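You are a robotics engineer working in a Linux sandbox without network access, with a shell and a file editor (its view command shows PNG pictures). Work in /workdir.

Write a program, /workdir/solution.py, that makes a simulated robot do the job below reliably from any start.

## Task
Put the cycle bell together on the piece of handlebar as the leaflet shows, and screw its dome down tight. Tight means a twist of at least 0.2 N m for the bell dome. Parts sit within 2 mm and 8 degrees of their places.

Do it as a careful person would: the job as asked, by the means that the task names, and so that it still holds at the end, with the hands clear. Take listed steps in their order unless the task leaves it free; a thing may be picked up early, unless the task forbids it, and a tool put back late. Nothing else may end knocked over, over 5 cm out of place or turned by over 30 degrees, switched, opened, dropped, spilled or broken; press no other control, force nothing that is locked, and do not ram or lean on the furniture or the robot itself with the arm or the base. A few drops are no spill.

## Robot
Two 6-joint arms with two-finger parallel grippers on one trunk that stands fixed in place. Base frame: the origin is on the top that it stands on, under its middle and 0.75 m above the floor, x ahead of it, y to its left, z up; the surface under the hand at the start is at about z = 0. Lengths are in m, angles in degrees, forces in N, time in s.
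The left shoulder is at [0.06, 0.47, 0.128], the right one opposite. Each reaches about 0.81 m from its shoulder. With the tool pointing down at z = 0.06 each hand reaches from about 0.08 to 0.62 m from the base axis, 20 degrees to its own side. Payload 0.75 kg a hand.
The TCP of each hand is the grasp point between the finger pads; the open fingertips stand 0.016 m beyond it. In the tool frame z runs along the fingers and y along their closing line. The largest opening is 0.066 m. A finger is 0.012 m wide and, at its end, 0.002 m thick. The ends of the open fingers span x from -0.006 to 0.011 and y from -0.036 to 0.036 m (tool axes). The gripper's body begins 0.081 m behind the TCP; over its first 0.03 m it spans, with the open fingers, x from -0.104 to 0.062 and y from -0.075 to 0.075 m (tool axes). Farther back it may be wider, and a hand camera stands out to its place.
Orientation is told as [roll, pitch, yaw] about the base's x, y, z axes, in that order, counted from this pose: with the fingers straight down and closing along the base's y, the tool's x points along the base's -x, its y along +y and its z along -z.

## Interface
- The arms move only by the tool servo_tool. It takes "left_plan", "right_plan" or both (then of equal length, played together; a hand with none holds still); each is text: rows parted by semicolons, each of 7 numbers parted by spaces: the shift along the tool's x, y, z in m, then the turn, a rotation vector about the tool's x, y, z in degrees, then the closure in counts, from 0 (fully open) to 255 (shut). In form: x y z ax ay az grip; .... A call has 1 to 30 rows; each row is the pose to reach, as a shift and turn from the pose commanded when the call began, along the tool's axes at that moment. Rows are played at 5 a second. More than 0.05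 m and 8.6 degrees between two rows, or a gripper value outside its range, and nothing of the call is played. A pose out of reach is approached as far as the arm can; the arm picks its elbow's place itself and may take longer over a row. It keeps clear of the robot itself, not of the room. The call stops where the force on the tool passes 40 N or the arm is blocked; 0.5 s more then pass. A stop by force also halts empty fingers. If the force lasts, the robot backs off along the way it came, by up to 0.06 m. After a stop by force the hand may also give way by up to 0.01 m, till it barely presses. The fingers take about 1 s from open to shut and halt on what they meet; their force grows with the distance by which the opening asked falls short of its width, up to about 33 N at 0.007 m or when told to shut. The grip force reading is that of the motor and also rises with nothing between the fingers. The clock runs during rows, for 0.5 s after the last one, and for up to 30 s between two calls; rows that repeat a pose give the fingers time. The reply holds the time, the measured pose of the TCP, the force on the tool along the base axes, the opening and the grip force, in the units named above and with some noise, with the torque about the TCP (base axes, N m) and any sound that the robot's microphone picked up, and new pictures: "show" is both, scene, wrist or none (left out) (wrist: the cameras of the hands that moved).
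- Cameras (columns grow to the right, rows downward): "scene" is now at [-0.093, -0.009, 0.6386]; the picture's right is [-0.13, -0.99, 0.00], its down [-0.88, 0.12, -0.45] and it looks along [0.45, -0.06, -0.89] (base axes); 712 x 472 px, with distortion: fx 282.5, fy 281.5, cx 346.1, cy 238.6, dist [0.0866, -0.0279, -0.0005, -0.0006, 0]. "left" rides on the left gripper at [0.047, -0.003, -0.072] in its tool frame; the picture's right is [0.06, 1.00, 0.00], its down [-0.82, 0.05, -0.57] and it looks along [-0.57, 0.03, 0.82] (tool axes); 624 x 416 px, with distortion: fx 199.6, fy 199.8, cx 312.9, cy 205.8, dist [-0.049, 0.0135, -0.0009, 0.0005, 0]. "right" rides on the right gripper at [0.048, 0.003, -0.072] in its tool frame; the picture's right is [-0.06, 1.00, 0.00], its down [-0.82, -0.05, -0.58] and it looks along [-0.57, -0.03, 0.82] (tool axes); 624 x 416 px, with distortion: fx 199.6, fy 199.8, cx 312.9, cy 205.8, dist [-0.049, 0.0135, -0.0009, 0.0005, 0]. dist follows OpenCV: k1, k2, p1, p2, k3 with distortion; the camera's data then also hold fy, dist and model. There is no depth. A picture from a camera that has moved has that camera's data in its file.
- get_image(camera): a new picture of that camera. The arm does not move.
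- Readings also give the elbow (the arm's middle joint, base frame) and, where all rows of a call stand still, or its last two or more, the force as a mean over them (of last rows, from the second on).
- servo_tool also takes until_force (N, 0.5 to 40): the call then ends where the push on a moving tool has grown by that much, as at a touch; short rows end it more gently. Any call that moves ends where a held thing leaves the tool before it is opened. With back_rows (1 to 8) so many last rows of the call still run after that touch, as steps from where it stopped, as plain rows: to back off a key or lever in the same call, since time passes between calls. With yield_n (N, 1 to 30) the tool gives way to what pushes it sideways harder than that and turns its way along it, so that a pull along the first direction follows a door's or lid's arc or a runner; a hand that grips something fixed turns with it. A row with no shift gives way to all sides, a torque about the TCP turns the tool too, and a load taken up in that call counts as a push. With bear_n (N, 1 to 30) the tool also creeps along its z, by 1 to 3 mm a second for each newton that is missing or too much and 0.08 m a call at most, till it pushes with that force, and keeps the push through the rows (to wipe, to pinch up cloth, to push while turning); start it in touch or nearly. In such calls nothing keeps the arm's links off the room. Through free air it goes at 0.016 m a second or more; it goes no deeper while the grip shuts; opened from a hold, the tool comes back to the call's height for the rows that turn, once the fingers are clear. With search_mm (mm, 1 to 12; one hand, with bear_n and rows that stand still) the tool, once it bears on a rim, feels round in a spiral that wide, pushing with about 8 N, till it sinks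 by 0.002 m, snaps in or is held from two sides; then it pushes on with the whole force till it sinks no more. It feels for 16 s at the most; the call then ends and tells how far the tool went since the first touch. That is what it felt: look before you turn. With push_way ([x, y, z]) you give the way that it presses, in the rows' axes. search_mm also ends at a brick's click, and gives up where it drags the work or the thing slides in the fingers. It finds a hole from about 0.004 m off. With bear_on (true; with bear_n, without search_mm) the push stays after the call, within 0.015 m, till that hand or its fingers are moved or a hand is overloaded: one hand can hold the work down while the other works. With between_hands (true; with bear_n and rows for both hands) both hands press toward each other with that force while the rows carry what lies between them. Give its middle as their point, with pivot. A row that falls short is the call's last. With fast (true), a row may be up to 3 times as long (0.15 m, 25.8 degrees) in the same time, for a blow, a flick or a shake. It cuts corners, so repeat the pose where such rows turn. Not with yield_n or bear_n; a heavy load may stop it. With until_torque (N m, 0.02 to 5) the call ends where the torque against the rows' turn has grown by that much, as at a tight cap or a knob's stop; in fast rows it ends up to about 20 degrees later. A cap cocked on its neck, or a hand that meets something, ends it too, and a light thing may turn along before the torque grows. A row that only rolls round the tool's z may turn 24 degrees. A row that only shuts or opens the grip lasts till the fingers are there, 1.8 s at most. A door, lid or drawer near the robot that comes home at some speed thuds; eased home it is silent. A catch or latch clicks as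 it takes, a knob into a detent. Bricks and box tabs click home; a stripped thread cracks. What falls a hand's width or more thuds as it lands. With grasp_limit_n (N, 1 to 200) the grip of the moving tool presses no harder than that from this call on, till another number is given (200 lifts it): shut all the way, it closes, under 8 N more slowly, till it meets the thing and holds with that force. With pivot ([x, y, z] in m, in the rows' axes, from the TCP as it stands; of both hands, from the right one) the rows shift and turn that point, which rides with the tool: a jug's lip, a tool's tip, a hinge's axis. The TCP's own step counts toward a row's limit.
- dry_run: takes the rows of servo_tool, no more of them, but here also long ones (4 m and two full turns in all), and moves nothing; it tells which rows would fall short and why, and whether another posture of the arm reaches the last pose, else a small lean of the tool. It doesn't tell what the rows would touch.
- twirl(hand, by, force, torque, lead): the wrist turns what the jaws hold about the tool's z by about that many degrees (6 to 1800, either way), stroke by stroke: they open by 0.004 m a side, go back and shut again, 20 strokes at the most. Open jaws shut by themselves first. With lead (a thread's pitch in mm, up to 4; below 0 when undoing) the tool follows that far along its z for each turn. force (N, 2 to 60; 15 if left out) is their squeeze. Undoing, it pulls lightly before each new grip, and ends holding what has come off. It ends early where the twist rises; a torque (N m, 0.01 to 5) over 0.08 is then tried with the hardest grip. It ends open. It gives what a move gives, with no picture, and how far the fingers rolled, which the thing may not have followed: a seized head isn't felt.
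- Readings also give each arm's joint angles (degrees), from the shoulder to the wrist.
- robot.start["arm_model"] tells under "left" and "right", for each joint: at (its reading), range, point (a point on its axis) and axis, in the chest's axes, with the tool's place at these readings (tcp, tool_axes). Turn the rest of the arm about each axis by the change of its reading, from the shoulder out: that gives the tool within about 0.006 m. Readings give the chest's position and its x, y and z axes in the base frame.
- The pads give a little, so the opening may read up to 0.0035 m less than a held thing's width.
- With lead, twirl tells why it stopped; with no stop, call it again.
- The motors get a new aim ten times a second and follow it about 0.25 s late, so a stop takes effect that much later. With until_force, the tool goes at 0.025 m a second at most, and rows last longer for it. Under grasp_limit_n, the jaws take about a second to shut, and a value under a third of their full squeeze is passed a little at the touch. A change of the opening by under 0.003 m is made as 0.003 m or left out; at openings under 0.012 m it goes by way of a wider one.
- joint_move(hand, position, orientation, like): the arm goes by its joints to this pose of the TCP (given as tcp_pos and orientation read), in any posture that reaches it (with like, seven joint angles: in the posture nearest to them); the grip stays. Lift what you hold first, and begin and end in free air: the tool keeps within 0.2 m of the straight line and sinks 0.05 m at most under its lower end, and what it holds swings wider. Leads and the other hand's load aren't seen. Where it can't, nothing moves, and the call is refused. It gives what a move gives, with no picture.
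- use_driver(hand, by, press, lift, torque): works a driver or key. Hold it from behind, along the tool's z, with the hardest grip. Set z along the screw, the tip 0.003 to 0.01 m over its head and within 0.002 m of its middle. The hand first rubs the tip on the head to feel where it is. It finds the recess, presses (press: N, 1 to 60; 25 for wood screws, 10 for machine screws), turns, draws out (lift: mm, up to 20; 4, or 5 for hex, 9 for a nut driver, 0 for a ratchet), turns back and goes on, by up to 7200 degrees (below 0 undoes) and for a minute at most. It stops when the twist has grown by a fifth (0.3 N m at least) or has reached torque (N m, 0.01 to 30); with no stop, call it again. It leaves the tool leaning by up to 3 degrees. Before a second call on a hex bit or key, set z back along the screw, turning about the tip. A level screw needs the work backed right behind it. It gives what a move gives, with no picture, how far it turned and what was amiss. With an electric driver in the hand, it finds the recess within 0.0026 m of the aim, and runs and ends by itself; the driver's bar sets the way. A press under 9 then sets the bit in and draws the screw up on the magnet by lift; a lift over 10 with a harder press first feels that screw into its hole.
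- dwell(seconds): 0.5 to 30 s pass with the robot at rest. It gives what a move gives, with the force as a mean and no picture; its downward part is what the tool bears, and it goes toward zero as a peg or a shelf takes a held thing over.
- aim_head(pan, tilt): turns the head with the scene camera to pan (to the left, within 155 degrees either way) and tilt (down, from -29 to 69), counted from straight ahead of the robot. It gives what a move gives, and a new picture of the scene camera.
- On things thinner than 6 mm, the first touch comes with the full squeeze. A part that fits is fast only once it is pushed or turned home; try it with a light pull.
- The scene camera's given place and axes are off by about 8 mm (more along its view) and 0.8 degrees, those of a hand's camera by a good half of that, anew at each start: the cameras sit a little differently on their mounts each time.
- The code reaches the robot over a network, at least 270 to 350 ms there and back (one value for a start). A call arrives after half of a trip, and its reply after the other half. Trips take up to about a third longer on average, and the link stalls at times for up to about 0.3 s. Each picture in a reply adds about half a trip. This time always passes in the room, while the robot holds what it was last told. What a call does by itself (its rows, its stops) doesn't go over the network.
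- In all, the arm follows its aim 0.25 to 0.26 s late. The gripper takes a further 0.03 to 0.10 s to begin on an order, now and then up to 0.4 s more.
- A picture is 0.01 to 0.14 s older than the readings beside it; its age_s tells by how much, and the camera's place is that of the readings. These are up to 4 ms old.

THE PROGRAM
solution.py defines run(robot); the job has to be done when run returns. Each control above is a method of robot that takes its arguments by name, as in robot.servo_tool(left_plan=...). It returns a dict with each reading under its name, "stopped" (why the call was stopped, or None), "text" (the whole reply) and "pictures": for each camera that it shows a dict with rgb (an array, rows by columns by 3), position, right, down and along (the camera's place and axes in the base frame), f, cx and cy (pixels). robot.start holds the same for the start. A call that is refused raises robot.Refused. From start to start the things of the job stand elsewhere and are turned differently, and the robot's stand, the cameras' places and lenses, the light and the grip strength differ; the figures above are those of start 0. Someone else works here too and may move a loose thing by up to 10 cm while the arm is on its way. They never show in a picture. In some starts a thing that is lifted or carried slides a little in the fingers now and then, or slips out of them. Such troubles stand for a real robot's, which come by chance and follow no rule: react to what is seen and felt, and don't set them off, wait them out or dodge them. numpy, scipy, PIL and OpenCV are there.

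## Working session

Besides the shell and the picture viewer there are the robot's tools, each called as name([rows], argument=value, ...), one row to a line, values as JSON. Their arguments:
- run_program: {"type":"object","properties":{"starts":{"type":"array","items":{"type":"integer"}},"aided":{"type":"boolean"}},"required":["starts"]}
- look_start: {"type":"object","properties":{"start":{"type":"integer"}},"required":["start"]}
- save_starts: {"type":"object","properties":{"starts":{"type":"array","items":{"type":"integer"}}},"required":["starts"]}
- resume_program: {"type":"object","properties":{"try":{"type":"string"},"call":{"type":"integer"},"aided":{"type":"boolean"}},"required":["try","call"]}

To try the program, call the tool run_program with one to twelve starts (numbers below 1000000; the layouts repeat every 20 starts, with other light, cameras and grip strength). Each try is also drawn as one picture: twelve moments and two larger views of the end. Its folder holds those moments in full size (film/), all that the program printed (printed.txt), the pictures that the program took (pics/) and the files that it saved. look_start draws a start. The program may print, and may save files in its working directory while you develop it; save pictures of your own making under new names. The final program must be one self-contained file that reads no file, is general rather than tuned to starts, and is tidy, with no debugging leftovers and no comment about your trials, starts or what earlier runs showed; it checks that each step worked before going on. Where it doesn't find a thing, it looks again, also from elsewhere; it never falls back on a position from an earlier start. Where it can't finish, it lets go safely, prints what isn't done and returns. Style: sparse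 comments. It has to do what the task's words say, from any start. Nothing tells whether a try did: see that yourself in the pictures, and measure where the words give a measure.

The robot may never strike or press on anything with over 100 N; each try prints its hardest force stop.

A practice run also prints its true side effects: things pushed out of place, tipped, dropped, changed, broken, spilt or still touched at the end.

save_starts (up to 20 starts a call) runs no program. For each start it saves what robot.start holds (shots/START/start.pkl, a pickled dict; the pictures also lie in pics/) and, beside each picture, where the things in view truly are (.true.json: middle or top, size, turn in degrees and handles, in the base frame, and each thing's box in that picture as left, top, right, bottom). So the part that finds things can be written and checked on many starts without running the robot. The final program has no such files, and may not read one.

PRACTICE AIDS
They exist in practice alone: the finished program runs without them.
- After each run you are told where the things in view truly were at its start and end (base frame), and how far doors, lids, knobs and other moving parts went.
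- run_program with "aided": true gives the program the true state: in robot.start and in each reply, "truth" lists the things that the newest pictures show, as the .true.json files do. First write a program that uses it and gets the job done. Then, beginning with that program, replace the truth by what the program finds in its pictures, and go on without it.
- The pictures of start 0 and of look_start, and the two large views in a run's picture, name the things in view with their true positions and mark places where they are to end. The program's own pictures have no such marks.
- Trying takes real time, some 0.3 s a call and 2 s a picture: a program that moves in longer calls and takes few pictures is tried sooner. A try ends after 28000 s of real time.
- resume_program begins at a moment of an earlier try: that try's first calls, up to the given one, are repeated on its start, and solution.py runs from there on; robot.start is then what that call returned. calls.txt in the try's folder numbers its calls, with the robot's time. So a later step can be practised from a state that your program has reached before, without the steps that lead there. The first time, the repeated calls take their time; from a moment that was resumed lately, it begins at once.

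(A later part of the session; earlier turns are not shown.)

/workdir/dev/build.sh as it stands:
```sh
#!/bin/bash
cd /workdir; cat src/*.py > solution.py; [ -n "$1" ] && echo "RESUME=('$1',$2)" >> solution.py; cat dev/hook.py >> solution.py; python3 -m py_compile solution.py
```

```bash
cd /workdir; cat src/d_arm.py src/e_plan.py
```

```text
# ---------------------------------------------------------------- arms

OPENINGS = [0, 9.9, 18.9, 34.9, 49.9, 65.6], [255, 220, 180, 120, 60, 0]
WIDE = 65.6
# How far each joint trails its command, at first guess.
BACKLASH = np.array([.16, .7, .3, .12, .2, .18])


class Trouble(Exception):
    pass


def nominal_mount(hand):
    x = np.array([.06 * SIDE[hand], .9982, 0])
    z = np.array([-.574, .0345 * SIDE[hand], .8182])
    z = unit(z - x * (x @ z))
    return frame(np.array([x, np.cross(z, x), z]).T, [47.5, -2.8 * SIDE[hand], -72])


def between(a, b, step, angle=7.):
    """Evenly spaced poses on the straight way from a (left out) to b."""
    move = untwist(inv(a) @ b)
    n = int(max(1, np.ceil(np.linalg.norm(move[:3]) / step), np.ceil(np.linalg.norm(move[3:]) / angle)))
    return [a @ twist(move * (k + 1) / n) for k in range(n)]


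class Arm:
    """One arm, moved in true poses: it allows for joint offsets and friction, and knows its camera's mount."""

    def __init__(self, robot, hand):
        self.robot, self.hand = robot, hand
        self.mount = nominal_mount(hand)
        self.offsets = np.zeros(6)
        self.stand, self.sightings = None, []
        self.grip = 0
        self.lead = np.c_[np.zeros(6), BACKLASH]
        self.doubt = np.array([np.diag([1, (b / 2) ** 2]) for b in BACKLASH])
        self.read(robot.start)
        self.forget_aim()

    def read(self, reply):
        self.reply = reply
        angles = Rotation.from_euler("xyz", reply[self.hand + "_orientation"], degrees=True)
        self.joints = inverse(self.hand, frame(angles.as_matrix(), np.array(reply[self.hand + "_tcp_pos"]) * 1000) @ DOWN)
        self.width = reply[self.hand + "_width"] * 1000
        return reply

    def forget_aim(self):
        """After a call that moved the commanded pose by itself, takes it to be where the tool is."""
        self.aim = self.joints.copy()
        self.doubt[:, 0, 0] += BACKLASH ** 2

    @property
    def tool(self):
        return forward(self.hand, self.joints + self.offsets)

    def solve(self, pose):
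        return inverse(self.hand, pose) - self.offsets

    def play(self, aims, look=False, hold=1, **options):
        """Commands a series of joint angles; tells whether all of it was played."""
        poses = [forward(self.hand, self.aim)]
        for aim in aims:
            poses += between(poses[-1], forward(self.hand, aim), 45, 8)
        poses += poses[-1:] * hold
        while len(poses) > 1:
            rows = [untwist(inv(poses[0]) @ pose) for pose in poses[1:21]]
            poses = poses[len(rows):]
            plan = ";".join("%.6f %.6f %.6f %.4f %.4f %.4f %d" % (*row[:3] / 1000, *row[3:], self.grip) for row in rows)
            show = "wrist" if look and len(poses) == 1 else "none"
            reply = self.read(self.robot.servo_tool(**{self.hand + "_plan": plan}, show=show, **options))
            if reply["stopped"] or "out of reach" in reply["text"]:
                self.forget_aim()
                return False
        self.aim = np.array(aims[-1])
        return True

    def follow(self, path, look=False, touch=False):
        """Goes through a series of joint angles, leading each joint by its backlash."""
        before = q = self.joints
        lead, run, aims = self.aim - q, np.zeros(6), []
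        for target in path:
            step, q = target - q, target
            run = np.where(step * run < 0, step, run + step)
            edge = self.lead[:, 0] + np.sign(run) * self.lead[:, 1] * np.where(abs(run) < .3, .85, 1)
            lead = lead + (edge - lead) * np.clip(abs(step) / .04, 0, 1) * (np.sign(run) * (edge - lead) > 0)
            aims.append(q + lead)
        done = self.play(aims, look)
        if done and not touch:
            self.learn_backlash(run, self.joints - before)
        return done

    def learn_backlash(self, asked, moved):
        """A Kalman filter for each joint on the middle and the half width of its dead band."""
        for j in range(6):
            self.doubt[j] += np.diag([.0003, .0001]) * (1 + abs(moved[1:3]).sum())
            way = np.array([1, np.sign(asked[j])])
            miss = self.aim[j] - self.joints[j] - way @ self.lead[j]
            if abs(asked[j]) > 1 or moved[j] * way[1] > .1 or miss * way[1] > 0:
                gain = self.doubt[j] @ way / (way @ self.doubt[j] @ way + .15 ** 2)
                self.lead[j] += gain * miss
                self.doubt[j] -= np.outer(gain, way @ self.doubt[j])
        self.lead[:, 1] = np.clip(self.lead[:, 1], BACKLASH / 4, BACKLASH * 2)

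    def line(self, a, b, step):
        return [self.solve(pose) for pose in between(a, b, step)]

    def move(self, pose, step=20, look=False, touch=False):
        return self.follow(self.line(self.tool, pose, step), look, touch)

    def relax(self, press=0.):
        """Aims at where the arm stands, or by press below it."""
        return self.play([inverse(self.hand, raised(forward(self.hand, self.joints + self.lead[:, 0]), -press))])

    def open(self, width, look=False):
        self.grip = round(np.interp(width, *OPENINGS))
        return self.play([self.aim], look)

    def shut(self, force=200):
        self.grip = 255
        return self.play([self.aim], grasp_limit_n=force)

    def roll(self, to, step, **options):
        """Turns the last joint alone; tells whether it got there."""
        while abs(to - self.aim[5]) > .01:
            by = np.clip(to - self.aim[5], -170, 170)
            rows = np.linspace(0, by, int(min(30, np.ceil(abs(by) / step))) + 1)[1:]
            plan = ";".join("0 0 0 0 0 %.3f %d" % (row, self.grip) for row in rows)
            if self.read(self.robot.servo_tool(**{self.hand + "_plan": plan}, show="none", **options))["stopped"]:
                self.forget_aim()
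                return False
            self.aim[5] += by
        return True

    def within_reach(self, pose, pull=0):
        """The pose drawn toward the shoulder by pull, and farther if the arm would be stretched."""
        inward = unit((shoulder(self.hand) - pose[:3, 3]) * [1, 1, 0])
        while self.solve(at(*inward * pull) @ pose)[2] < JOINT_LOW[2] + 3 and pull < 300:
            pull += 4
        return at(*inward * pull) @ pose

    def picture(self):
        """The hand camera's picture from where the arm stands now."""
        if self.hand not in self.reply.get("pictures", {}):
            self.reply = {**self.reply, "pictures": self.robot.get_image(camera=self.hand)["pictures"]}
        picture = Picture(self.reply["pictures"][self.hand])
        picture.camera = self.tool @ self.mount
        picture.block_fingers(self.mount, self.width)
        return picture

    def calibrate_mount(self):
        """Finds how the camera sits on the hand from its view of the fingers at three openings."""
        information, pull = np.diag(1 / np.array([3, 3, 4, .45, .45, .45]) ** 2), np.zeros(6)
        nominal = nominal_mount(self.hand)
        # The fingers are fitted in the camera's frame, so that their pose errs as the mount does.
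        for width in (14, 36, WIDE):
            self.open(width, look=True)
            picture = self.picture()
            picture.camera, picture.blocked = np.eye(4), picture.blocked & False
            fingers = finger_shape(self.width).moved(inv(nominal))
            guess = twist(np.linalg.solve(information, pull))
            if not pull.any():
                guess = at(*picture.best_shift(fingers, guess, 22)[0] * .35)
            fit = picture.fit(fingers, np.eye(4), [3, 3, 4, .45, .45, .45], (10, 8, 6, 4, 3, 2, 2), start=guess)
            if fit.quality > .4:
                information += fit.information
                pull += fit.information @ untwist(fit.pose)
        if not pull.any():
            raise Trouble("the %s camera does not show its fingers" % self.hand)
        self.mount = nominal @ inv(twist(np.linalg.solve(information, pull)))

    def learn(self, picture, fit):
        """Refits the joint offsets and the stand's place to all sightings of the stand."""
        spread = np.linalg.inv(fit.information + np.eye(6) * 1e-3) + np.diag([.4, .4, .4, .1, .1, .1]) ** 2
        self.sightings.append((self.joints, self.mount @ inv(picture.camera) @ fit.pose, np.linalg.cholesky(np.linalg.inv(spread)).T))

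        def misses(x):
            stand = inv(at(x[6], x[7], 0, x[8]))
            return np.concatenate([x[:6] / 1.5] + [weight @ untwist(stand @ forward(self.hand, q + x[:6]) @ seen)
                                                   for q, seen, weight in self.sightings])

        x = least_squares(misses, np.r_[self.offsets, fit.pose[:2, 3], yaw_of(fit.pose)], loss="soft_l1", f_scale=2).x
        self.offsets, self.stand = x[:6], at(x[6], x[7], 0, x[8])


# ---------------------------------------------------------------- planning

LEANS = (0, -12, 12, -24, 24, -36, 36)
NO_WAY = 100.

# hold: the tool's pose on the part; start, end: the part's poses before and after.
Way = namedtuple("Way", "cost arm grip hold start end")


def backed(pose, by):
    return pose @ at(z=-by)


def hold_on(grip, lean):
    """The tool's pose on a part; leaning, it grips nearer to the lower corner of its fingertips."""
    contact = TIP - [2.5 * np.clip(lean / 24, -1, 1), 0, 0]
    depth = grip.depth + 2 * abs(np.sin(np.radians(lean)))
    return at(0, 0, depth, grip.yaw) @ frame(turn(y=lean)) @ DOWN @ frame(None, -contact)


def crowding(points, things):
    """A cost for how near the points come to things, each with the margin that it should be given."""
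    cost = 0.
    for shape, pose, margin in things:
        distance = shape.distance(apply(inv(pose), points))
        cost += 6 * max(0, 1 - distance / margin) ** 2 + NO_WAY * (distance < 0)
    return cost


def rate(arm, tool, width, things, rise):
    """A cost for bringing the tool to a pose from rise above it."""
    room = min(slack(arm.solve(pose)) for pose in (tool, raised(tool, rise)))
    if room < 2:
        return NO_WAY
    points = apply(tool, gripper_points(min(round(width), 66)))
    return max(0, 10 - room) / 8 + crowding(points, things) + NO_WAY * (points[:, 2].min() < 0)


def holds(arm, part, pose, things, spare, rise, choices=None):
    """For each grip and lean, its cost on the part at pose and the best of the poses that look the same."""
    found = {}
    for grip, lean in [(g, a) for g in part.grips for a in LEANS] if choices is None else choices:
        hold = hold_on(grip, lean)
        twins = [pose @ at(yaw=yaw) for yaw in range(0, 360, part.period or 15)]
        costs = [rate(arm, twin @ hold, grip.width + spare, things, rise) + abs(arm.solve(twin @ hold)[5]) / 500 for twin in twins]
        if min(costs) < NO_WAY:
            found[grip, lean] = min(costs) + grip.cost / 2 + abs(lean) / 24, twins[np.argmin(costs)]
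    return found


def best_way(arm, starts, ends):
    ways = [Way(starts[key][0] + ends[key][0], arm, key[0], hold_on(*key), starts[key][1], ends[key][1])
            for key in starts if key in ends]
    return min(ways, key=lambda way: way.cost, default=Way(NO_WAY, *[None] * 5))


def cheapest(found, count=8):
    return sorted(found, key=lambda key: found[key][0])[:count]


def route(arm, target, points, things):
    """Joint angles on a way to the target that keeps the points (in the tool's frame) clear of things."""
    best, ends = (np.inf, None), (arm.tool, target)
    lowest = [apply(pose, points)[:, 2].min() for pose in ends]
    # On the way a thing may be as near as it is at either end.
    things = [(shape, pose, np.clip(min(shape.distance(apply(inv(pose) @ end, points)) for end in ends) - 1, 1, margin + 8))
              for shape, pose, margin in things]
    for pull, height in [(p, h) for p in (0, 50, 120) for h in (20, 45, 70, 105, 140)]:
        a, b = [arm.within_reach(raised(pose, max(0, height - low)), pull) for pose, low in zip(ends, lowest)]
        qa, qb = arm.solve(a), arm.solve(b)
        across = np.linspace(qa, qb, int(max(abs(qb - qa).max() / 7, gap(a, b) / 25)) + 2)[1:]
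        path = arm.line(ends[0], a, 15) + list(across) + arm.line(b, target, 15)
        cost = height / 200 + pull / 100
        for q in path:
            swept = apply(forward(arm.hand, q + arm.offsets), points)
            cost += crowding(swept, things) + max(0, min(*lowest, 15) - 1 - swept[:, 2].min()) + NO_WAY * (slack(q) < 0)
            if cost > best[0]:
                break
        best = min(best, (cost, path), key=lambda b: b[0])
    if best[0] >= NO_WAY:
        raise Trouble("the %s hand has no clear way" % arm.hand)
    return best[1]
```

```bash
cd /workdir; cat src/f_job.py
```

```text
# ---------------------------------------------------------------- the job

HEAD_AIMS = (0, 58), (-20, 50), (20, 50), (0, 68)
SPARE_TO_PICK, SPARE_TO_LET_GO = 14, 5


class Load:
    """A part in the fingers."""

    def __init__(self, arm, part, grip, held):
        self.arm, self.part, self.grip, self.held = arm, part, grip, held
        self.settled, self.width = held, arm.width

    @property
    def pose(self):
        return self.arm.tool @ self.held

    def tool_for(self, pose):
        return pose @ inv(self.held)

    def check(self):
        if abs(self.arm.width - self.grip.width + 1) > 3.5:
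            raise Trouble("the %s is not in the fingers" % self.part.name)

    def look(self):
        """Sees how the part sits in the fingers now, also if it has slid."""
        self.check()
        tool, picture, shape = self.arm.tool, self.arm.picture(), self.part.shape
        pads = tool @ frame(None, TIP - [0, 0, 3])
        guess = tool @ self.settled
        fit = picture.fit(shape, guess, (.7, .4, .7, .7, 1.5, 3), axes=pads)
        slides = [np.zeros(6)] + [sign * v for v in np.diag([3., 0, 3, 0, 12, 10])[[0, 2, 4, 5]] for sign in (-1, 1)]
        slid = max([picture.fit(shape, guess, (3, .5, 2, 1.5, 8, 10), (6, 4, 3, 2, 2), start=pads @ twist(v) @ inv(pads) @ guess, axes=pads)
                    for v in slides], key=lambda f: f.quality)
        note("   held", untwist(inv(pads) @ fit.pose @ inv(guess) @ pads), fit.quality, "loose", untwist(inv(pads) @ slid.pose @ inv(guess) @ pads), slid.quality)
        if slid.quality > fit.quality * 1.15 + .05:
            fit, self.settled = slid, inv(tool) @ slid.pose
            note("   SLID")
        self.held = inv(tool) @ fit.pose
        return fit.quality


class Job:
    def __init__(self, robot):
        self.robot = robot
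        self.arms = [Arm(robot, hand) for hand in SIDE]
        self.stand = self.leaflet = None
        self.scene_shift = np.zeros(3)
        self.loose = [*PARTS, REST]
        self.places, self.misleading = {}, []
        self.seated = []
        self.tight = False

    # ------------------------------------------------------------ knowing the table

    def stand_for(self, arm):
        return self.stand if arm is None or arm.stand is None else arm.stand

    def fixtures(self, arm=None, stand=None):
        stand = self.stand_for(arm) if stand is None else stand
        return [(STAND, stand)] + [(part.shape, stand @ pose) for part, pose in self.seated]

    def obstacles(self, arm, but=None, near=4):
        return ([(*thing, near) for thing in self.fixtures(arm)] + [(*thing, 15) for thing in ROBOT] + [(LEAFLET, self.leaflet, 25)]
                + [(part.shape, self.places[part.name], 6) for part in self.loose if part is not but and part.name in self.places])

    def scene(self, aim):
        picture = Picture(self.robot.aim_head(pan=aim[0], tilt=aim[1])["pictures"]["scene"])
        picture.camera[:3, 3] += self.scene_shift
        return picture

    def find_stand(self):
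        for aim in HEAD_AIMS:
            view = TopView(self.scene(aim))
            self.leaflet = view.leaflet()
            if self.leaflet is not None:
                view.hide([(LEAFLET, self.leaflet)], 7)
                fit = view.stand()
                if fit is not None and fit.quality > .4:
                    self.stand = at(*fit.pose[:2, 3], 0, yaw_of(fit.pose))
                    return self.note_places(view.picture)
        raise Trouble("the stand and the leaflet were not found")

    def note_places(self, picture, arm=None, least=.17):
        """Takes the places of the loose things from a picture; returns the names of those that it shows."""
        found = survey(picture, self.loose, self.fixtures(arm) + [(LEAFLET, self.leaflet)])
        shown = []
        for name, options in found.items():
            options = [(mark, pose) for mark, pose in options if mark > least and
                       not (arm is None and any(name == n and gap(pose, p) < 15 for n, p in self.misleading))]
            if options:
                note("  sees", name, options[0][0], options[0][1][:3, 3], yaw_of(options[0][1]), "moved", gap(options[0][1], self.places.get(name, options[0][1])))
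                self.places[name] = options[0][1]
                shown.append(name)
        return shown

    def scan(self, aim=HEAD_AIMS[0]):
        for arm in self.arms:
            self.park(arm)
        picture = self.scene(aim)
        leaflet = TopView(picture).leaflet()
        self.leaflet = self.leaflet if leaflet is None else leaflet
        return self.note_places(picture)

    def seek(self, part):
        """Looks for a part with the head's camera, then with the hands' behind the stand and all over the table."""
        if part.name in self.scan() or part.name in self.places:
            return
        spots = [apply(self.stand, (60, y, 0))[:2] for y in (0, -70, 70)] + [self.stand[:2, 3]]
        spots += [(x, y) for y in (-80, 80, -240, 240) for x in (110, 260, 410)]
        for x, y in spots:
            arm = self.arms[int(y < 0)]
            self.take_turn(arm)
            view = self.viewpoint(arm, (x, y, 0), 170, (90, -90, 0, 180))
            if view is not None:
                self.travel(arm, view)
                if part.name in self.note_places(arm.picture(), arm, .35):
                    return
        if not any(part.name in self.scan(aim) for aim in HEAD_AIMS[1:]):
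            raise Trouble("the %s was not found" % part.name)

    # ------------------------------------------------------------ moving about

    def travel(self, arm, target, load=None, look=True):
        points = gripper_points(round(arm.width))
        if load:
            points = np.r_[points, apply(load.held, np.concatenate([s[2] for s in load.part.shape.solids]))]
        if not arm.follow(route(arm, target, points, self.obstacles(arm, load and load.part, 6)), look):
            raise Trouble("the %s hand was stopped on its way: %s" % (arm.hand, arm.reply["stopped"]))

    def park(self, arm):
        home = at(250, 370 * SIDE[arm.hand], 230) @ DOWN
        if self.stand is None:
            arm.move(home, 35)
        elif gap(arm.tool, home) > 40:
            self.travel(arm, home, look=False)

    def viewpoint(self, arm, point, distance, spins):
        """A pose from which the tool points at a point, as upright as the arm's reach allows."""
        heading = np.degrees(np.arctan2(*(np.array(point) - shoulder(arm.hand))[1::-1]))
        for lean in range(0, 60, 10):
            for spin in spins:
                pose = at(*point, heading) @ frame(turn(y=-lean)) @ at(0, 0, distance + lean, spin) @ DOWN
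                if rate(arm, pose, WIDE, self.obstacles(arm, near=20), 10) < 1.5:
                    return pose

    def take_turn(self, arm):
        """Parks the other arm; on its first turn, an arm learns its own errors from views of the stand."""
        self.park(self.arms[arm is self.arms[0]])
        if len(arm.sightings) >= 4:
            return
        if arm.stand is None:
            self.park(arm)
            arm.calibrate_mount()
        first = not any(other.sightings for other in self.arms)
        for distance, spin in ((120, 0), (90, 70), (90, -70), (85, 0), (110, 35), (110, -35), (140, 0)):
            view = self.viewpoint(arm, self.stand_for(arm)[:3, 3] + [0, 0, 40], distance, [spin])
            if view is None or len(arm.sightings) >= 4:
                continue
            self.travel(arm, view)
            picture, guess = arm.picture(), self.stand_for(arm)
            others = self.fixtures(arm)[1:] if len(arm.sightings) > 1 else []
            start = search(picture, STAND, [guess @ at(yaw=yaw) for yaw in (-6, -3, 0, 3, 6)], 36, others).pose
            fit = picture.fit(STAND, guess, (15, 15, 10, 4, 4, 4), (8, 6, 4, 3, 2, 2), others, start)
            note("  calib", arm.hand, untwist(inv(guess) @ fit.pose), fit.quality, fit.seen)
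            if fit.quality > .45:
                arm.learn(picture, fit)
        if len(arm.sightings) < 3:
            raise Trouble("the %s camera does not show the stand" % arm.hand)
        note("  stand", arm.stand[:2, 3], yaw_of(arm.stand), "offsets", arm.offsets)
        if first:
            shift = arm.stand[:3, 3] - self.stand[:3, 3]
            self.scene_shift += shift
            self.stand, self.leaflet = arm.stand, at(*shift) @ self.leaflet
            self.places = {name: at(*shift) @ pose for name, pose in self.places.items()}

    def sight(self, arm, load=None):
        """The stand's pose as the hand's camera sees it now."""
        others = self.fixtures(arm)[1:] + ([(load.part.shape, load.pose)] if load else [])
        picture = arm.picture()
        fit = picture.fit(STAND, arm.stand, (1, 1, 1, .3, .3, .3), (4, 3, 2, 2), others)
        if fit.quality < .55:
            start = picture.slid(arm.stand, picture.best_shift(STAND, arm.stand, 14, others)[0], 20)
            fit = max(fit, picture.fit(STAND, arm.stand, (4, 4, 3, 1, 1, 1), (6, 4, 3, 2, 2), others, start), key=lambda f: f.quality)
        note("   sight", untwist(inv(arm.stand) @ fit.pose), fit.quality, fit.seen)
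        if fit.quality < .3:
            raise Trouble("the stand is not where it was")
        return fit.pose

    # ------------------------------------------------------------ choosing how

    def plan(self, part):
        """The best way to bring a part to its place, or else to a spot from where that is easy. Tells which."""
        starts, ends = [], []
        for arm in self.arms:
            things = self.obstacles(arm, part)
            starts.append(holds(arm, part, self.places[part.name], things, SPARE_TO_PICK, 20))
            ends.append(holds(arm, part, self.stand_for(arm) @ part.goal, things, SPARE_TO_LET_GO, part.entry + 12))
        direct = min(map(best_way, self.arms, starts, ends), key=lambda way: way.cost + (way.arm is not None and not way.arm.sightings))
        best = direct.cost - 4, direct, True
        things = self.obstacles(None, part, 30)
        spots = [at(x, y) for x in range(110, 400, 35) for y in range(-175, 176, 35)]
        spots = [s for s in spots if crowding(apply(s, np.c_[circle(part.radius + 30, n=24), np.full(24, 2)]), things) < .5]
        spots.sort(key=lambda s: max(gap(s, at(*shoulder(hand))) for hand in SIDE))
        for pose in [spot @ at(yaw=yaw) for spot in spots[:6] for yaw in range(0, part.period or 1, 30)]:
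            if best[0] < 1.5:
                break
            def ways(others):
                return [best_way(arm, found, holds(arm, part, pose, things, SPARE_TO_PICK, 20, cheapest(found))) for arm, found in zip(self.arms, others)]
            there, onward = [min(ways(others), key=lambda way: way.cost) for others in (starts, ends)]
            if there.cost + onward.cost < best[0]:
                best = there.cost + onward.cost, there, False
        if best[1].arm is None:
            raise Trouble("no hand can take the %s where it lies" % part.name)
        note(" plan", best[1].arm.hand, "final" if best[2] else "RELAY", best[1].cost, best[1].grip, "lean", tilt_of(best[1].hold @ DOWN), "yaws", yaw_of(best[1].start @ best[1].hold @ DOWN), yaw_of(best[1].end @ best[1].hold @ DOWN), best[1].end[:2, 3])
        return best[1:]

    # ------------------------------------------------------------ picking and placing

    def inspect(self, part, way):
        """Looks at a part from above with the hand that is to take it."""
        arm, expected = way.arm, self.places[part.name]
        self.take_turn(arm)
        arm.open(way.grip.width + SPARE_TO_PICK + 10)
        expected = self.places[part.name]
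        tool = at(*(expected - way.start)[:2, 3]) @ way.start @ way.hold
        self.travel(arm, arm.within_reach(backed(tool, 85 / abs(tool[2, 2]))))
        if part.name not in self.note_places(arm.picture(), arm, .3):
            self.misleading.append((part.name, self.places.pop(part.name)))
            raise Trouble("the %s is not where it was seen" % part.name)
        return gap(self.places[part.name], expected) < 30

    def refit(self, arm, part, pose):
        picture, others = arm.picture(), self.fixtures(arm)
        start = picture.slid(pose, picture.best_shift(part.shape, pose, 8, others)[0], part.shape.middle[2])
        fit = picture.fit(part.shape, pose, (3, 3, .7, .3, .3, 5 if part.period else .01), (4, 3, 2, 2), others, start)
        note("  refit", untwist(inv(pose) @ fit.pose), fit.quality, "at", fit.pose[:3, 3])
        if fit.quality < .3:
            raise Trouble("the %s has moved" % part.name)
        return fit.pose

    def close_in(self, arm, tool, tolerance=(1., 1.2)):
        for step in (1.5, .6, .5, .5):
            arm.move(tool, step, touch=tool[2, 3] < 20 and step < 1)
            miss = (arm.tool - tool)[:3, 3]
            note("  at", miss)
            if np.hypot(*miss[:2]) < tolerance[0] and abs(miss[2]) < tolerance[1]:
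                break

    def grasp(self, arm, part, grip, pose):
        hold = inv(pose) @ arm.tool
        arm.relax()
        arm.shut()
        note("  width", arm.width, arm.reply[arm.hand + "_finger_force"])
        held = inv(hold)
        held[1, 3] = 0
        load = Load(arm, part, grip, held)
        load.check()
        return load

    def pick(self, part, way):
        arm, pose = way.arm, way.start
        arm.open(way.grip.width + SPARE_TO_PICK)
        self.travel(arm, arm.within_reach(backed(pose @ way.hold, 32)))
        pose = self.refit(arm, part, pose)
        arm.move(backed(pose @ way.hold, 10), 5, look=True)
        pose = self.refit(arm, part, pose)
        self.close_in(arm, pose @ way.hold)
        load = self.grasp(arm, part, way.grip, pose)
        if not arm.move(raised(arm.tool, 18), 4, look=True):
            raise Trouble("the %s slipped" % part.name)
        load.look()
        return load

    def let_go(self, load):
        arm = load.arm
        arm.relax()
        arm.open(load.grip.width + SPARE_TO_LET_GO)
        clear = raised(arm.tool, 12)
        arm.follow(arm.line(arm.tool, clear, 1.5) + arm.line(clear, arm.within_reach(raised(clear, 22)), 8), look=True)

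    def put_down(self, load, pose):
        arm = load.arm
        self.travel(arm, load.tool_for(raised(pose, 12)), load)
        load.look()
        for _ in range(3):
            arm.move(load.tool_for(raised(pose, -1)), 1.5, touch=True)
            if load.pose[2, 3] < 1:
                break
        self.places[load.part.name] = at(*load.pose[:2, 3], 0, yaw_of(load.pose))
        self.let_go(load)

    def offset(self, load, goal):
        """Looks; gives the goal in the base frame and the held part's shift and turn from it."""
        load.look()
        stand = self.sight(load.arm, load)
        seen = inv(stand) @ load.pose
        note("  offset", (seen - goal)[:3, 3], untwist(inv(goal) @ seen)[3:], "over entry", (seen - goal)[2, 3] - load.part.entry, load.arm.reply[load.arm.hand + "_wrist_force"])
        return stand @ goal, (seen - goal)[:3, 3], wrap(yaw_of(seen) - yaw_of(goal))

    def insert(self, load, goal):
        """Lines a part up over its pin and lowers it, again if it comes to rest on the pin's top."""
        arm, entry = load.arm, load.part.entry
        self.travel(arm, arm.within_reach(load.tool_for(raised(arm.stand @ goal, max(entry + 14, 28)))), load)
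        for attempt, nudge in enumerate([(0, 0), (0, 0), *circle(1, n=4), *circle(1.8, n=6, start=30, end=390)]):
            aim = at(*nudge) @ goal
            for k, (height, step) in enumerate([(7, 2), (4, .6)] + [(3.5, .35)] * 5):
                target, shift, yaw = self.offset(load, aim)
                if np.hypot(*shift[:2]) < .4 + .07 * k and 1 < shift[2] - entry < 7 and abs(yaw) < 2:
                    break
                arm.move(load.tool_for(raised(target, entry + height)), step, look=True)
            arm.move(load.tool_for(raised(target, max(entry - 6, -1))), .6, look=True, touch=True)
            for _ in range(3):
                target, shift, yaw = self.offset(load, goal)
                if shift[2] < 1.2 or shift[2] > entry - 2.5 and _ > 0:
                    break
                arm.move(load.tool_for(raised(target, -1.5)), 1.5, look=True, touch=True)
            else:
                target, shift, yaw = self.offset(load, goal)
            if shift[2] < min(4.5, entry - 2.5):
                return
            note("  NOT IN")
            arm.move(raised(arm.tool, entry + 5 - shift[2]), 1.5, look=True, touch=True)
        raise Trouble("the %s does not go onto its pin" % load.part.name)

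    def seen_on_stand(self, arm, part, goal):
        stand, picture = self.sight(arm), arm.picture()
        others = [thing for thing in self.fixtures(stand=stand)[1:] if thing[0] is not part.shape]
        sigma = (.7, .7, 2, 2, 2, 8 if part.period else .01)
        starts = [stand @ raised(goal, z) @ at(yaw=yaw) for z in (0, 4) for yaw in ((-20, -10, 0, 10, 20) if part.period else (0,))]
        fit = max([picture.fit(part.shape, stand @ goal, sigma, (4, 3, 2, 2), others, start) for start in starts], key=lambda f: f.quality)
        seen = inv(stand) @ fit.pose
        note("  RESULT", part.name, (seen - goal)[:3, 3], untwist(inv(goal) @ seen)[3:], fit.quality)
        return seen if fit.quality > .3 else None

    def mount(self, part):
        self.seek(part)
        inspected = None
        for _ in range(8):
            way, final = self.plan(part)
            if way.arm is not inspected:
                inspected = way.arm if self.inspect(part, way) else None
                continue
            load = self.pick(part, way)
            if not final:
                self.put_down(load, way.end)
                inspected = None
                continue
            goal = inv(way.arm.stand) @ way.end
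            self.insert(load, goal)
            self.let_go(load)
            self.loose.remove(part)
            self.seated.append((part, goal))
            del self.places[part.name]
            self.seen_on_stand(way.arm, part, goal)
            return
        raise Trouble("the %s could not be brought into reach" % part.name)

    # ------------------------------------------------------------ screwing

    def over_dome(self, arm, stand, roll, height):
        pose = stand @ raised(DOME.goal, height + TIP[2]) @ DOWN
        return pose @ at(yaw=roll - arm.solve(pose)[5])

    def screw(self):
        arm = max(self.arms, key=lambda a: slack(a.solve(self.over_dome(a, self.stand, 0, 25))))
        self.take_turn(arm)
        arm.open(WIDE)
        self.travel(arm, arm.within_reach(self.over_dome(arm, arm.stand, -150, 34)))
        turned = 0
        for stroke in range(8):
            depth = 7 - min(turned, 1100) / 450
            arm.move(self.over_dome(arm, self.sight(arm), -150, depth + 14), 4, look=True)
            self.close_in(arm, self.over_dome(arm, self.sight(arm), -150, depth), (1, 1.5))
            arm.relax()
            arm.shut(18)
            arm.relax(press=4 if turned < 400 else 1)
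            start = arm.joints[5]
            free = arm.roll(150, 10, until_torque=.2)
            turned += arm.joints[5] - start
            note("  stroke", turned, arm.width, arm.reply[arm.hand + "_finger_force"], "tip", apply(inv(arm.stand) @ arm.tool, [0, 0, 15.7]), arm.reply[arm.hand + "_wrist_torque"])
            if not free:
                for _ in range(8):
                    arm.roll(arm.aim[5] + 1.5, .5)
                    note("   tighten", arm.joints[5], arm.reply[arm.hand + "_wrist_torque"][2])
                self.tight = True
            arm.relax()
            arm.open(WIDE)
            arm.move(arm.within_reach(raised(arm.tool, 20)), 4, look=not free)
            if not free:
                return self.seen_on_stand(arm, LEVER, LEVER.goal), self.seen_on_stand(arm, DOME, DOME.goal)
            arm.roll(-150, 20)

    def work(self):
        for arm in self.arms:
            self.park(arm)
        self.find_stand()
        for part in PARTS:
            for attempt in range(4):
                note("=====", part.name)
                try:
                    self.mount(part)
                    break
                except Trouble as trouble:
                    note("TROUBLE", trouble)
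                    print("trouble:", trouble)
                    for arm in self.arms:
                        if arm.grip == 255 and arm.width > 3:
                            return
                        if arm.tool[2, 3] < 150:
                            arm.open(30)
                            arm.move(arm.within_reach(raised(arm.tool, 30)), 5)
            else:
                return
        self.screw()
        for arm in self.arms:
            self.park(arm)


def run(robot):
    Job(robot).work()
```

View /workdir/start0/pics/000_scene.png

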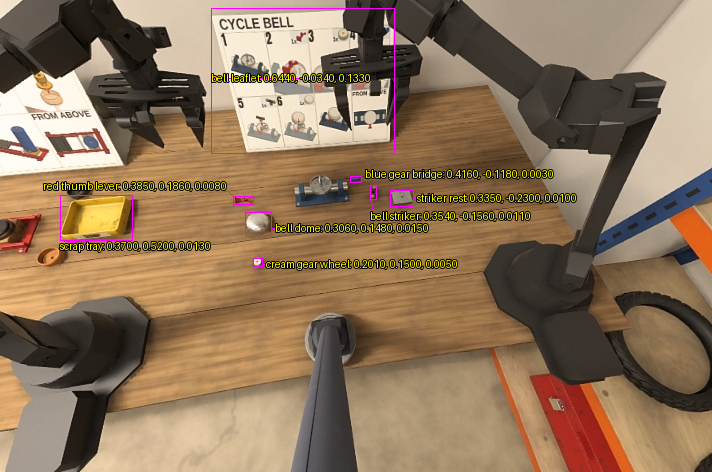

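```bash
cd /workdir; ls runs | tail -30; ls runs/014_start101 runs/014_start101/film; cat /tmp/f.py /tmp/p.py; cat dev/util.py; cat runs/014_start101/notes.txt | tail -30; cat runs/014_start100/notes.txt | cut -c1-170 | head -120
```

```text
011_start22
011_start23
011_start24
011_start25
011_start26
011_start27
011_start28
011_start29
012_start30
012_start31
012_start32
012_start33
012_start34
012_start35
012_start36
012_start37
012_start38
012_start39
013_start18
014_start100
014_start101
014_start105
014_start114
015_start105
016_start102
016_start103
016_start106
016_start111
016_start115
016_start118
runs/014_start101:
calls.txt
film
film.png
log.pkl
notes.txt
pics
printed.txt
solution.py

runs/014_start101/film:
00_0s.png
01_7s.png
02_24s.png
03_39s.png
04_52s.png
05_70s.png
06_87s.png
07_103s.png
08_115s.png
09_133s.png
10_154s.png
11_165s.png
exec(open('/workdir/dev/dv.py').read())
import time
P=dict(lever=LEVER,gear=GEAR,bridge=BRIDGE,striker=STRIKER,dome=DOME,rest=REST)
for k in range(20):
    t0=time.time()
    p=scene_of(k); t=true_poses(k); v=TopView(p); L=v.leaflet(); v.hide([(LEAFLET,L)],7); S=v.stand()
    O=[(LEAFLET,L),(STAND,S.pose)]
    F=survey(p,P.values(),O); F={n:F[q.name] for n,q in P.items()}
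    d=np.median([t[n][:2,3]-F[n][0][1][:2,3] for n in P if F[n]],0)
    s='%2d st(%d,%d,%.0f)%.2f '%(k,*(S.pose[:2,3]+d),yaw_of(S.pose),S.quality)
    for n,q in P.items():
        s+='|%s'%n[:3]
        for i,(m,f) in enumerate(F[n][:2]):
            e=np.linalg.norm(f[:2,3]+d-t[n][:2,3]); ye=wrap(yaw_of(f)-yaw_of(t[n]),q.period or 1e-6)
            s+=' %s%d'%(('%d,%d:'%(e,ye) if e<25 else 'X') if i==0 else ('!' if e<25 else 'x'),m*100)
    print(s)
print(time.time()-t0)
exec(open('/workdir/dev/dv.py').read())
import time,types
P=dict(lever=LEVER,gear=GEAR,bridge=BRIDGE,striker=STRIKER,dome=DOME,rest=REST)
SY=[-20,30,30,-20,30,30,-70,30,30,-20,-20,30,-20,30,-70,30,-120,-20,30,30]
def note(*a): pass
for k in range(20):
    t0=time.time(); t=true_poses(k)
    J=Job(types.SimpleNamespace(start=pickle.load(open(f'shots/{k}/start.pkl','rb'))))
    J.stand=at(t['rest'][0,3]+40,SY[k]); J.leaflet=t['leaflet']@at(0,-96,0,90); J.places={q.name:t[n] for n,q in P.items()}
    s='%2d'%k
    for q in PARTS:
        s+=' | '
        for it in range(3):
            try: w,fin=J.plan(q)
            except Trouble: s+='NONE'; break
            s+='%s%.1f g%d l%d'%(w.arm.hand[0].upper(),w.cost,w.grip.yaw,round(tilt_of(w.hold@DOWN))); w.arm.sightings=[1]
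            if fin: s+=' y%d'%yaw_of(w.end@w.hold@DOWN); break
            J.places[q.name]=w.end; s+=' >(%d,%d) '%tuple(w.end[:2,3])
        J.loose.remove(q); J.seated.append((q,q.goal))
    print(s,'%.0fs'%(time.time()-t0),[round(slack(a.solve(J.over_dome(a,J.stand,0,25)))) for a in J.arms])
import numpy as np,cv2,pickle,glob,sys
def sheet(ims,cols,path='/tmp/m.png',rgb=True):
    ims=list(ims)
    h=max(i.shape[0] for i in ims);w=max(i.shape[1] for i in ims)
    ims=[np.pad(i,((0,h-i.shape[0]),(0,w-i.shape[1]),(0,0))) for i in ims]
    while len(ims)%cols: ims.append(ims[0]*0)
    m=np.vstack([np.hstack(ims[i:i+cols]) for i in range(0,len(ims),cols)])
    cv2.imwrite(path,m[...,::-1] if rgb else m)
def crop(im,x0,y0,w,h,s=3,label=None,gain=1):
    o=cv2.resize(np.ascontiguousarray(im[y0:y0+h,x0:x0+w]),None,fx=s,fy=s,interpolation=cv2.INTER_CUBIC)
    if gain!=1: o=np.clip(255*(o/255.)**(1/gain),0,255).astype('uint8')
    if label is not None: cv2.putText(o,str(label),(4,20),0,.7,(0,255,0),2)
    return o
def views(run,h):
    s,l=pickle.load(open(f'/workdir/runs/{run}/log.pkl','rb'))
    return [r for _,_,r in l if h in r.get('pictures',{})]
def grid(o,x0,y0,s,step=20):
    o=o.copy()
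    for x in range(-(-x0//step)*step,x0+o.shape[1]//s,step):
        X=int((x-x0+.5)*s); cv2.line(o,(X,0),(X,8),(0,255,255),1); cv2.putText(o,str(x),(X-12,20),0,.4,(0,255,255),1)
        for y in range(-(-y0//step)*step,y0+o.shape[0]//s,step): cv2.circle(o,(X,int((y-y0+.5)*s)),1,(0,255,255),-1)
    for y in range(-(-y0//step)*step,y0+o.shape[0]//s,step):
        Y=int((y-y0+.5)*s); cv2.putText(o,str(y),(0,Y+4),0,.4,(0,255,255),1)
    return o
[30]   sees striker rest 0.92 [ 341.7  -179.73   -0.01] 90.29 moved 0.19
[30]  plan right final 8.54 Grip(yaw=60, depth=5, width=8.7, cost=3.0) lean 24.00 yaws -27.68 55.90 [356.53  27.86]
[32]   sees thumb lever 0.33 [529.74 -90.16  -0.01] -93.79 moved 5.73
[32]  plan right final 8.33 Grip(yaw=60, depth=5, width=8.7, cost=3.0) lean 36.00 yaws -33.79 55.90 [356.53  27.86]
[34]   refit [ 0.27  0.77  0.26  0.01 -0.02 -3.36] 0.24 at [530.48 -90.48   0.25]
[34] TROUBLE the thumb lever has moved
[36] ===== thumb lever
[38]   sees thumb lever 0.38 [531.19 -83.16   0.  ] -83.94 moved 7.15
[38]   sees gear wheel 0.71 [318.   234.9   -0.01] -0.00 moved 0.07
[38]   sees gear bridge 0.60 [444.7   27.19   0.  ] 136.22 moved 0.18
[38]   sees striker 0.39 [492.79  74.53  -0.  ] 10.12 moved 1.84
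[38]   sees dome 0.60 [289.05 -68.    -0.01] 0.00 moved 0.35
[38]   sees striker rest 0.92 [ 341.63 -179.69   -0.01] 90.79 moved 0.09
[38]  plan right final 7.84 Grip(yaw=60, depth=5, width=8.7, cost=3.0) lean 24.00 yaws -23.94 55.90 [356.53  27.86]
[40]   sees thumb lever 0.34 [529.65 -89.64  -0.  ] -94.67 moved 6.66
[40]  plan right final 8.33 Grip(yaw=60, depth=5, width=8.7, cost=3.0) lean 36.00 yaws -34.67 55.90 [356.53  27.86]
[42]   refit [ 1.06  1.73  0.19  0.   -0.02 -1.97] 0.22 at [531.29 -90.84   0.18]
[42] TROUBLE the thumb lever has moved
[44] ===== thumb lever
[46]   sees thumb lever 0.38 [532.13 -84.79   0.  ] -83.62 moved 5.45
[46]   sees gear wheel 0.70 [317.99 234.99  -0.01] -0.00 moved 0.09
[46]   sees gear bridge 0.62 [444.81  26.9    0.  ] 136.53 moved 0.31
[46]   sees striker 0.32 [491.56  73.33   0.  ] 42.60 moved 1.72
[46]   sees dome 0.59 [288.44 -69.35  -0.01] 0.00 moved 1.49
[46]   sees striker rest 0.92 [ 341.7  -179.69   -0.01] 90.81 moved 0.07
[46]  plan right final 8.08 Grip(yaw=60, depth=5, width=8.7, cost=3.0) lean 24.00 yaws -23.62 55.90 [356.53  27.86]
[48]   sees thumb lever 0.34 [529.56 -90.14  -0.01] -94.90 moved 5.93
[48]  plan right final 8.32 Grip(yaw=60, depth=5, width=8.7, cost=3.0) lean 36.00 yaws -34.90 55.90 [356.53  27.86]
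[50]   refit [ 0.27  1.48  0.02  0.02 -0.01 -2.5 ] 0.21 at [531.01 -90.54   0.01]
[50] TROUBLE the thumb lever has moved
[3]   sees thumb lever 0.66 [372.24 177.74  -0.  ] -91.19 moved 0.00
[3]   sees gear wheel 0.94 [189.12 148.57  -0.01] 0.00 moved 0.00
[3]   sees gear bridge 0.70 [ 398.88 -117.67   -0.  ] 94.65 moved 0.00
[3]   sees striker 0.33 [ 336.71 -154.15   -0.  ] 157.30 moved 0.00
[3]   sees dome 0.49 [307.05 152.33  -0.01] 0.00 moved 0.00
[3]   sees striker rest 0.87 [ 321.75 -229.74   -0.02] 89.38 moved 0.00
[3] ===== thumb lever
[4]   sees thumb lever 0.65 [372.29 177.67   0.  ] -91.56 moved 0.09
[4]   sees gear wheel 0.93 [189.16 148.53  -0.01] 0.00 moved 0.06
[4]   sees gear bridge 0.69 [ 398.92 -117.69   -0.  ] 93.20 moved 0.05
[4]   sees striker 0.35 [ 337.  -154.3   -0. ] 158.13 moved 0.32
[4]   sees dome 0.48 [307.14 152.06  -0.01] 0.00 moved 0.28
[4]   sees striker rest 0.86 [ 321.92 -229.61   -0.02] 90.69 moved 0.22
[4]  plan left final 0.51 Grip(yaw=180, depth=5, width=8.7, cost=0.0) lean 0.00 yaws 88.44 173.95 [341.12 -22.59]
[8]   calib left [12.58  1.66  1.   -0.55  0.98  3.54] 0.70 344.38
[9]   calib left [-0.25 -0.48 -0.32  0.13  0.15 -0.05] 0.69 318.72
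[11]   calib left [ 0.   -0.6   0.06 -0.05  0.04  0.07] 0.68 355.12
[12]   calib left [-0.2  -0.16  0.03  0.1   0.08 -0.03] 0.70 354.07
[12]   stand [378.55 -18.04] 2.04 offsets [ 0.    0.16 -0.02  0.91 -0.31  1.32]
[15]   sees thumb lever 0.61 [389.3  183.24   0.03] -89.08 moved 3.26
[15]   sees gear wheel 0.81 [204.95 146.09  -0.03] -0.00 moved 5.72
[15]   sees dome 0.58 [309.72 147.67  -0.03] 0.00 moved 17.34
[15]  plan left final 1.24 Grip(yaw=0, depth=5, width=8.7, cost=0.0) lean 12.00 yaws -89.09 -3.76 [359.63 -20.71]
[18]   refit [ 0.19 -0.21  0.09  0.04  0.04 -0.12] 0.75 at [389.09 183.05   0.12]
[19]   refit [-0.01  0.03  0.14  0.05  0.03 -0.25] 0.76 at [389.12 183.06   0.26]
[20]   at [-0.93  0.29 -0.53]
[22]   width 7.30 32.60
[23]    held [ 0.25 -0.03 -0.15 -0.14  0.63  1.34] 0.61 loose [ 0.52 -0.11 -0.67 -0.37  3.    1.55] 0.61
[25]    held [ 0.15  0.08 -0.17  0.08 -0.1   1.09] 0.60 loose [ 0.38  0.07 -0.68  0.04 -0.07  1.26] 0.63
[25]    sight [ 0.08 -0.16 -0.47 -0.12 -0.21  0.  ] 0.74 246.14
[25]   offset [ 0.66  0.2  31.77] [ 0.05 -0.7   0.1 ] over entry 14.77 [2.3, -4.2, 2.5]
[26]    held [ 0.15  0.03 -0.21  0.07 -0.2   1.16] 0.67 loose [ 0.36  0.05 -0.7   0.16  0.26  1.19] 0.69
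[26]    sight [-0.07 -0.14 -0.28 -0.1  -0.22  0.04] 0.73 245.52
[26]   offset [ 1.64 -0.27 27.52] [-0.04 -0.69 -0.03] over entry 10.52 [2.0, -1.9, 1.9]
[27]    held [ 0.19  0.09 -0.15 -0.03 -0.04  1.1 ] 0.59 loose [ 0.56  0.06 -0.88 -0.13  0.44  1.4 ] 0.68
[27]    sight [-0.01 -0.06 -0.18 -0.13 -0.18 -0.03] 0.69 235.50
[27]   offset [-0.85  0.67 18.91] [-0.07  0.64 -0.01] over entry 1.91 [1.3, -0.2, 1.4]
[28]    held [ 0.19  0.18 -0.18 -0.02  0.01  0.81] 0.63 loose [ 0.53  0.17 -0.82 -0.09  0.44  0.98] 0.69
[28]    sight [ 0.1  -0.26 -0.33 -0.16 -0.23 -0.02] 0.70 242.38
[28]   offset [ 0.93 -0.98 20.32] [-0.09 -0.07  0.35] over entry 3.32 [-0.6, 2.0, 0.0]
[29]    held [ 0.2   0.07 -0.2  -0.05 -0.02  1.05] 0.61 loose [ 0.58  0.02 -0.91 -0.24  0.49  1.37] 0.68
[29]    sight [ 0.08  0.09 -0.26 -0.13 -0.2  -0.01] 0.70 238.71
[29]   offset [ 0.47 -0.7  18.85] [ 0.15 -0.02 -0.14] over entry 1.85 [4.3, -7.4, -0.2]
[30]    held [ 0.17  0.14 -0.16 -0.02 -0.1   0.88] 0.62 loose [ 0.47  0.14 -0.74  0.01  0.64  1.01] 0.71
[30]    sight [-0.06 -0.32 -0.37 -0.18 -0.21  0.01] 0.70 235.55
[30]   offset [-0.14  0.58 17.34] [0.23 0.02 0.42] over entry 0.34 [5.1, -8.7, 0.6]
[31]    held [ 0.18  0.13 -0.15 -0.02 -0.07  0.78] 0.59 loose [ 0.54  0.12 -0.83 -0.02  0.7   0.97] 0.68
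[31]    sight [-0.13 -0.12 -0.24 -0.13 -0.22 -0.01] 0.69 236.69
[31]   offset [-0.77  0.94 19.11] [ 0.35  0.15 -0.12] over entry 2.11 [1.2, -1.3, -2.4]
[34]    held [ 0.08  0.05 -0.12 -0.1   1.09  1.08] 0.67 loose [ 0.55  0.02 -0.85 -0.52  2.43  1.11] 0.69
[34]    sight [-0.2  -0.19 -0.46 -0.18 -0.17 -0.01] 0.69 242.20
[34]   offset [ 1.98 -3.02 17.79] [-0.79  0.43 -0.53] over entry 0.79 [0.9, -5.1, 12.9]
[35]    held [-0.05  0.09 -0.1  -0.13  1.62  0.72] 0.55 loose [ 0.38  0.13 -0.71 -0.63  3.25  0.57] 0.64
[35]    sight [-0.19 -0.27 -0.53 -0.17 -0.17 -0.  ] 0.70 245.61
[35]   offset [ 2.24 -3.26 17.74] [-1.48 -0.59  0.51] over entry 0.74 [-1.3, 0.2, 20.0]
[35]   NOT IN
[36]    held [-0.12  0.14 -0.06 -0.18  1.63  0.64] 0.54 loose [ 0.37  0.14 -0.79 -0.71  3.25  0.51] 0.62
[36]    sight [-0.12 -0.45 -0.24 -0.2  -0.17 -0.07] 0.71 242.83
[36]   offset [ 0.7  -2.23 19.63] [-1.14 -0.26  0.75] over entry 2.63 [-2.2, 2.7, -2.8]
[37]    held [-0.12  0.13 -0.17 -0.13  1.53  0.48] 0.54 loose [ 0.22  0.15 -0.68 -0.35  2.78  0.39] 0.58
[37]    sight [ 0.13  0.1  -0.15 -0.13 -0.19  0.  ] 0.70 243.03
[37]   offset [ 0.4  -0.41 23.37] [-0.33 -0.1  -0.03] over entry 6.37 [-3.3, 6.4, -0.8]
[38]    held [-0.12  0.13 -0.16 -0.12  1.49  0.57] 0.54 loose [ 0.28  0.14 -0.8  -0.45  2.96  0.42] 0.60
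[38]    sight [ 0.05 -0.04 -0.05 -0.17 -0.19  0.01] 0.70 239.12
[38]   offset [-0.03  0.68 21.27] [ 0.5  -0.2  -0.14] over entry 4.27 [-3.8, 8.1, -1.3]
[39]    held [-0.09  0.14 -0.08 -0.14  1.61  0.61] 0.56 loose [ 0.35  0.15 -0.78 -0.54  3.08  0.43] 0.63
[39]    sight [ 0.01 -0.1  -0.33 -0.16 -0.15 -0.02] 0.70 238.04
[39]   offset [-0.72 -0.55 21.03] [ 0.12  0.16 -0.03] over entry 4.03 [0.9, -4.3, -0.3]
[40]    held [-0.14  0.12 -0.11 -0.11  1.42  0.66] 0.52 loose [ 0.33  0.14 -0.85 -0.41  3.05  0.32] 0.61
[40]    sight [-0.05  0.11 -0.23 -0.16 -0.18 -0.03] 0.69 239.05
[40]   offset [ 0.07 -0.13 18.58] [ 0.   -0.11 -0.1 ] over entry 1.58 [4.6, -9.3, -0.4]
[41]    held [-0.1   0.13 -0.2  -0.11  1.54  0.61] 0.53 loose [ 0.43  0.13 -1.07 -0.59  3.12  0.43] 0.67
[41]    SLID
[41]    sight [-0.21 -0.11 -0.21 -0.17 -0.13 -0.05] 0.70 234.48
[41]   offset [-1.31  0.2  13.56] [0.33 1.65 0.3 ] over entry -3.44 [-0.1, -2.2, 2.4]
[42]    held [ 0.05 -0.01 -0.25  0.01  0.05  0.01] 0.52 loose [ 0.09 -0.01 -0.99  0.   -0.33  0.03] 0.53
[42]    sight [-0.17 -0.17 -0.26 -0.2  -0.1  -0.06] 0.65 221.71
[42]   offset [-1.41  0.11  1.47] [-0.08 -0.03 -0.1 ] over entry -15.53 [1.3, -6.0, 2.9]
[43]    held [ 0.01 -0.   -0.29  0.   -0.13  0.03] 0.53 loose [ 0.08 -0.01 -0.98 -0.02 -0.41  0.06] 0.55
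[43]    sight [-0.24 -0.22 -0.27 -0.18 -0.09 -0.03] 0.67 221.71
[43]   offset [-1.31  0.05  1.42] [-0.18 -0.23  0.12] over entry -15.58 [-7.3, 12.2, 4.1]
[44]    held [ 0.04  0.02 -0.26 -0.03 -0.21 -0.12] 0.50 loose [ 0.15 -0.04 -1.14 -0.26 -0.89  0.11] 0.52
[44]    sight [-0.33 -0.14 -0.4  -0.15 -0.05 -0.03] 0.64 221.23
[44]   offset [-1.36  0.14  1.39] [-0.22 -0.04  0.18] over entry -15.61 [-7.8, 11.2, 5.2]
[47]    sight [ 0.01 -0.4   0.16 -0.17 -0.19 -0.02] 0.71 246.22
[47]   RESULT thumb lever [-0.32  0.22  1.32] [ 0.07 -3.14 -0.98] 0.65
[47] ===== gear wheel
[49]   sees gear wheel 0.93 [207.6  151.14  -0.01] 0.00 moved 5.70
[49]   sees gear bridge 0.69 [ 417.32 -115.07   -0.  ] 94.52 moved 0.02
[49]   sees striker 0.33 [ 355.32 -151.7    -0.  ] 157.82 moved 0.11
[49]   sees dome 0.43 [309.75 147.43  -0.01] -0.00 moved 0.24
[49]   sees striker rest 0.86 [ 340.35 -227.1    -0.02] 89.67 moved 0.13
[49]  plan left final 1.34 Grip(yaw=0, depth=5, width=18, cost=0) lean 12.00 yaws -60.00 -57.96 [379.08 -33.03]
[51]   sees gear wheel 0.97 [203.12 150.21  -0.02] 0.00 moved 4.58
[51]   sees striker rest 0.38 [325.37 148.06  -0.  ] 54.98 moved 375.46
[51]  plan left final 1.34 Grip(yaw=0, depth=5, width=18, cost=0) lean 12.00 yaws -60.00 -57.96 [379.08 -33.03]
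[53]   refit [-0.11 -0.24 -0.02 -0.    0.02  0.  ] 0.93 at [202.85 150.19  -0.04]
[54]   refit [-0.17 -0.08  0.07 -0.01  0.03  0.  ] 0.90 at [202.7  150.29   0.03]
[55]   at [-0.23  0.93 -0.69]
[57]   width 16.10 32.70
[58]    held [-0.45  0.03 -0.1   0.02  0.7  -0.13] 0.79 loose [-0.59  0.01  0.12  0.19  2.47 -1.67] 0.83
[59]    held [-0.41  0.09 -0.24  0.04  0.25 -0.23] 0.80 loose [-0.45  0.08 -0.2   0.08  1.15 -1.19] 0.80
[59]    sight [-1.14 -0.54 -0.4   0.09  0.18 -0.02] 0.71 221.70
[59]   offset [-0.41 -0.98 29.33] [-0.18 -0.3  -0.2 ] over entry 12.33 [-5.7, 8.1, -1.4]
[60]    held [-0.44  0.06 -0.16  0.04  0.25 -0.2 ] 0.81 loose [-0.73  0.05  0.32  0.16  0.9  -1.44] 0.82
[60]    sight [-1.19 -0.49  0.14  0.04  0.16 -0.03] 0.72 216.57
[60]   offset [ 0.28 -1.36 24.61] [-0.17 -0.24 -0.23] over entry 7.61 [2.6, -2.0, 2.8]
[61]    held [-0.43  0.05 -0.15  0.05  0.29 -0.24] 0.79 loose [-0.59  0.03  0.11  0.15  1.   -1.53] 0.79
[61]    sight [-1.13 -0.43  0.08  0.05  0.19 -0.  ] 0.72 214.75
[61]   offset [ 0.29  0.45 21.76] [0.02 0.17 0.12] over entry 4.76 [3.7, -4.8, 1.2]
[62]    held [-0.46  0.09 -0.15  0.03  0.17 -0.19] 0.84 loose [-0.71  0.08  0.28  0.07  0.42 -0.8 ] 0.83
[62]    sight [-1.18 -0.45 -0.17  0.06  0.17 -0.04] 0.73 199.64
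[62]   offset [ 0.09  0.13 10.33] [ 0.13 -0.14 -0.21] over entry -6.67 [2.3, -4.3, 1.9]
[63]    held [-0.36  0.   -0.24  0.02  0.03 -0.09] 0.59 loose [-0.36 -0.03 -0.3   0.06  0.19 -0.36] 0.61
[63]    sight [-1.15 -0.48 -1.    0.01  0.19 -0.04] 0.73 192.99
[63]   offset [ 0.29 -0.08  4.12] [ 0.1  -0.25 -0.34] over entry -12.88 [1.3, -1.2, 9.7]
[64]    held [-0.4  -0.   -0.27 -0.01  0.01  0.01] 0.57 loose [-0.4   0.01 -0.32 -0.03  0.1   0.18] 0.60
[64]    sight [-1.31 -0.7  -0.21 -0.    0.19 -0.05] 0.72 187.01
[64]   offset [ 0.43 -0.08 -0.64] [-0.04 -0.47 -0.28] over entry -17.64 [0.7, 1.1, 15.3]
[67]    sight [-1.24 -0.4  -0.25  0.05  0.19 -0.01] 0.73 234.67
```

```bash
cd /workdir; dev/build.sh
```

```text
(no output)
```

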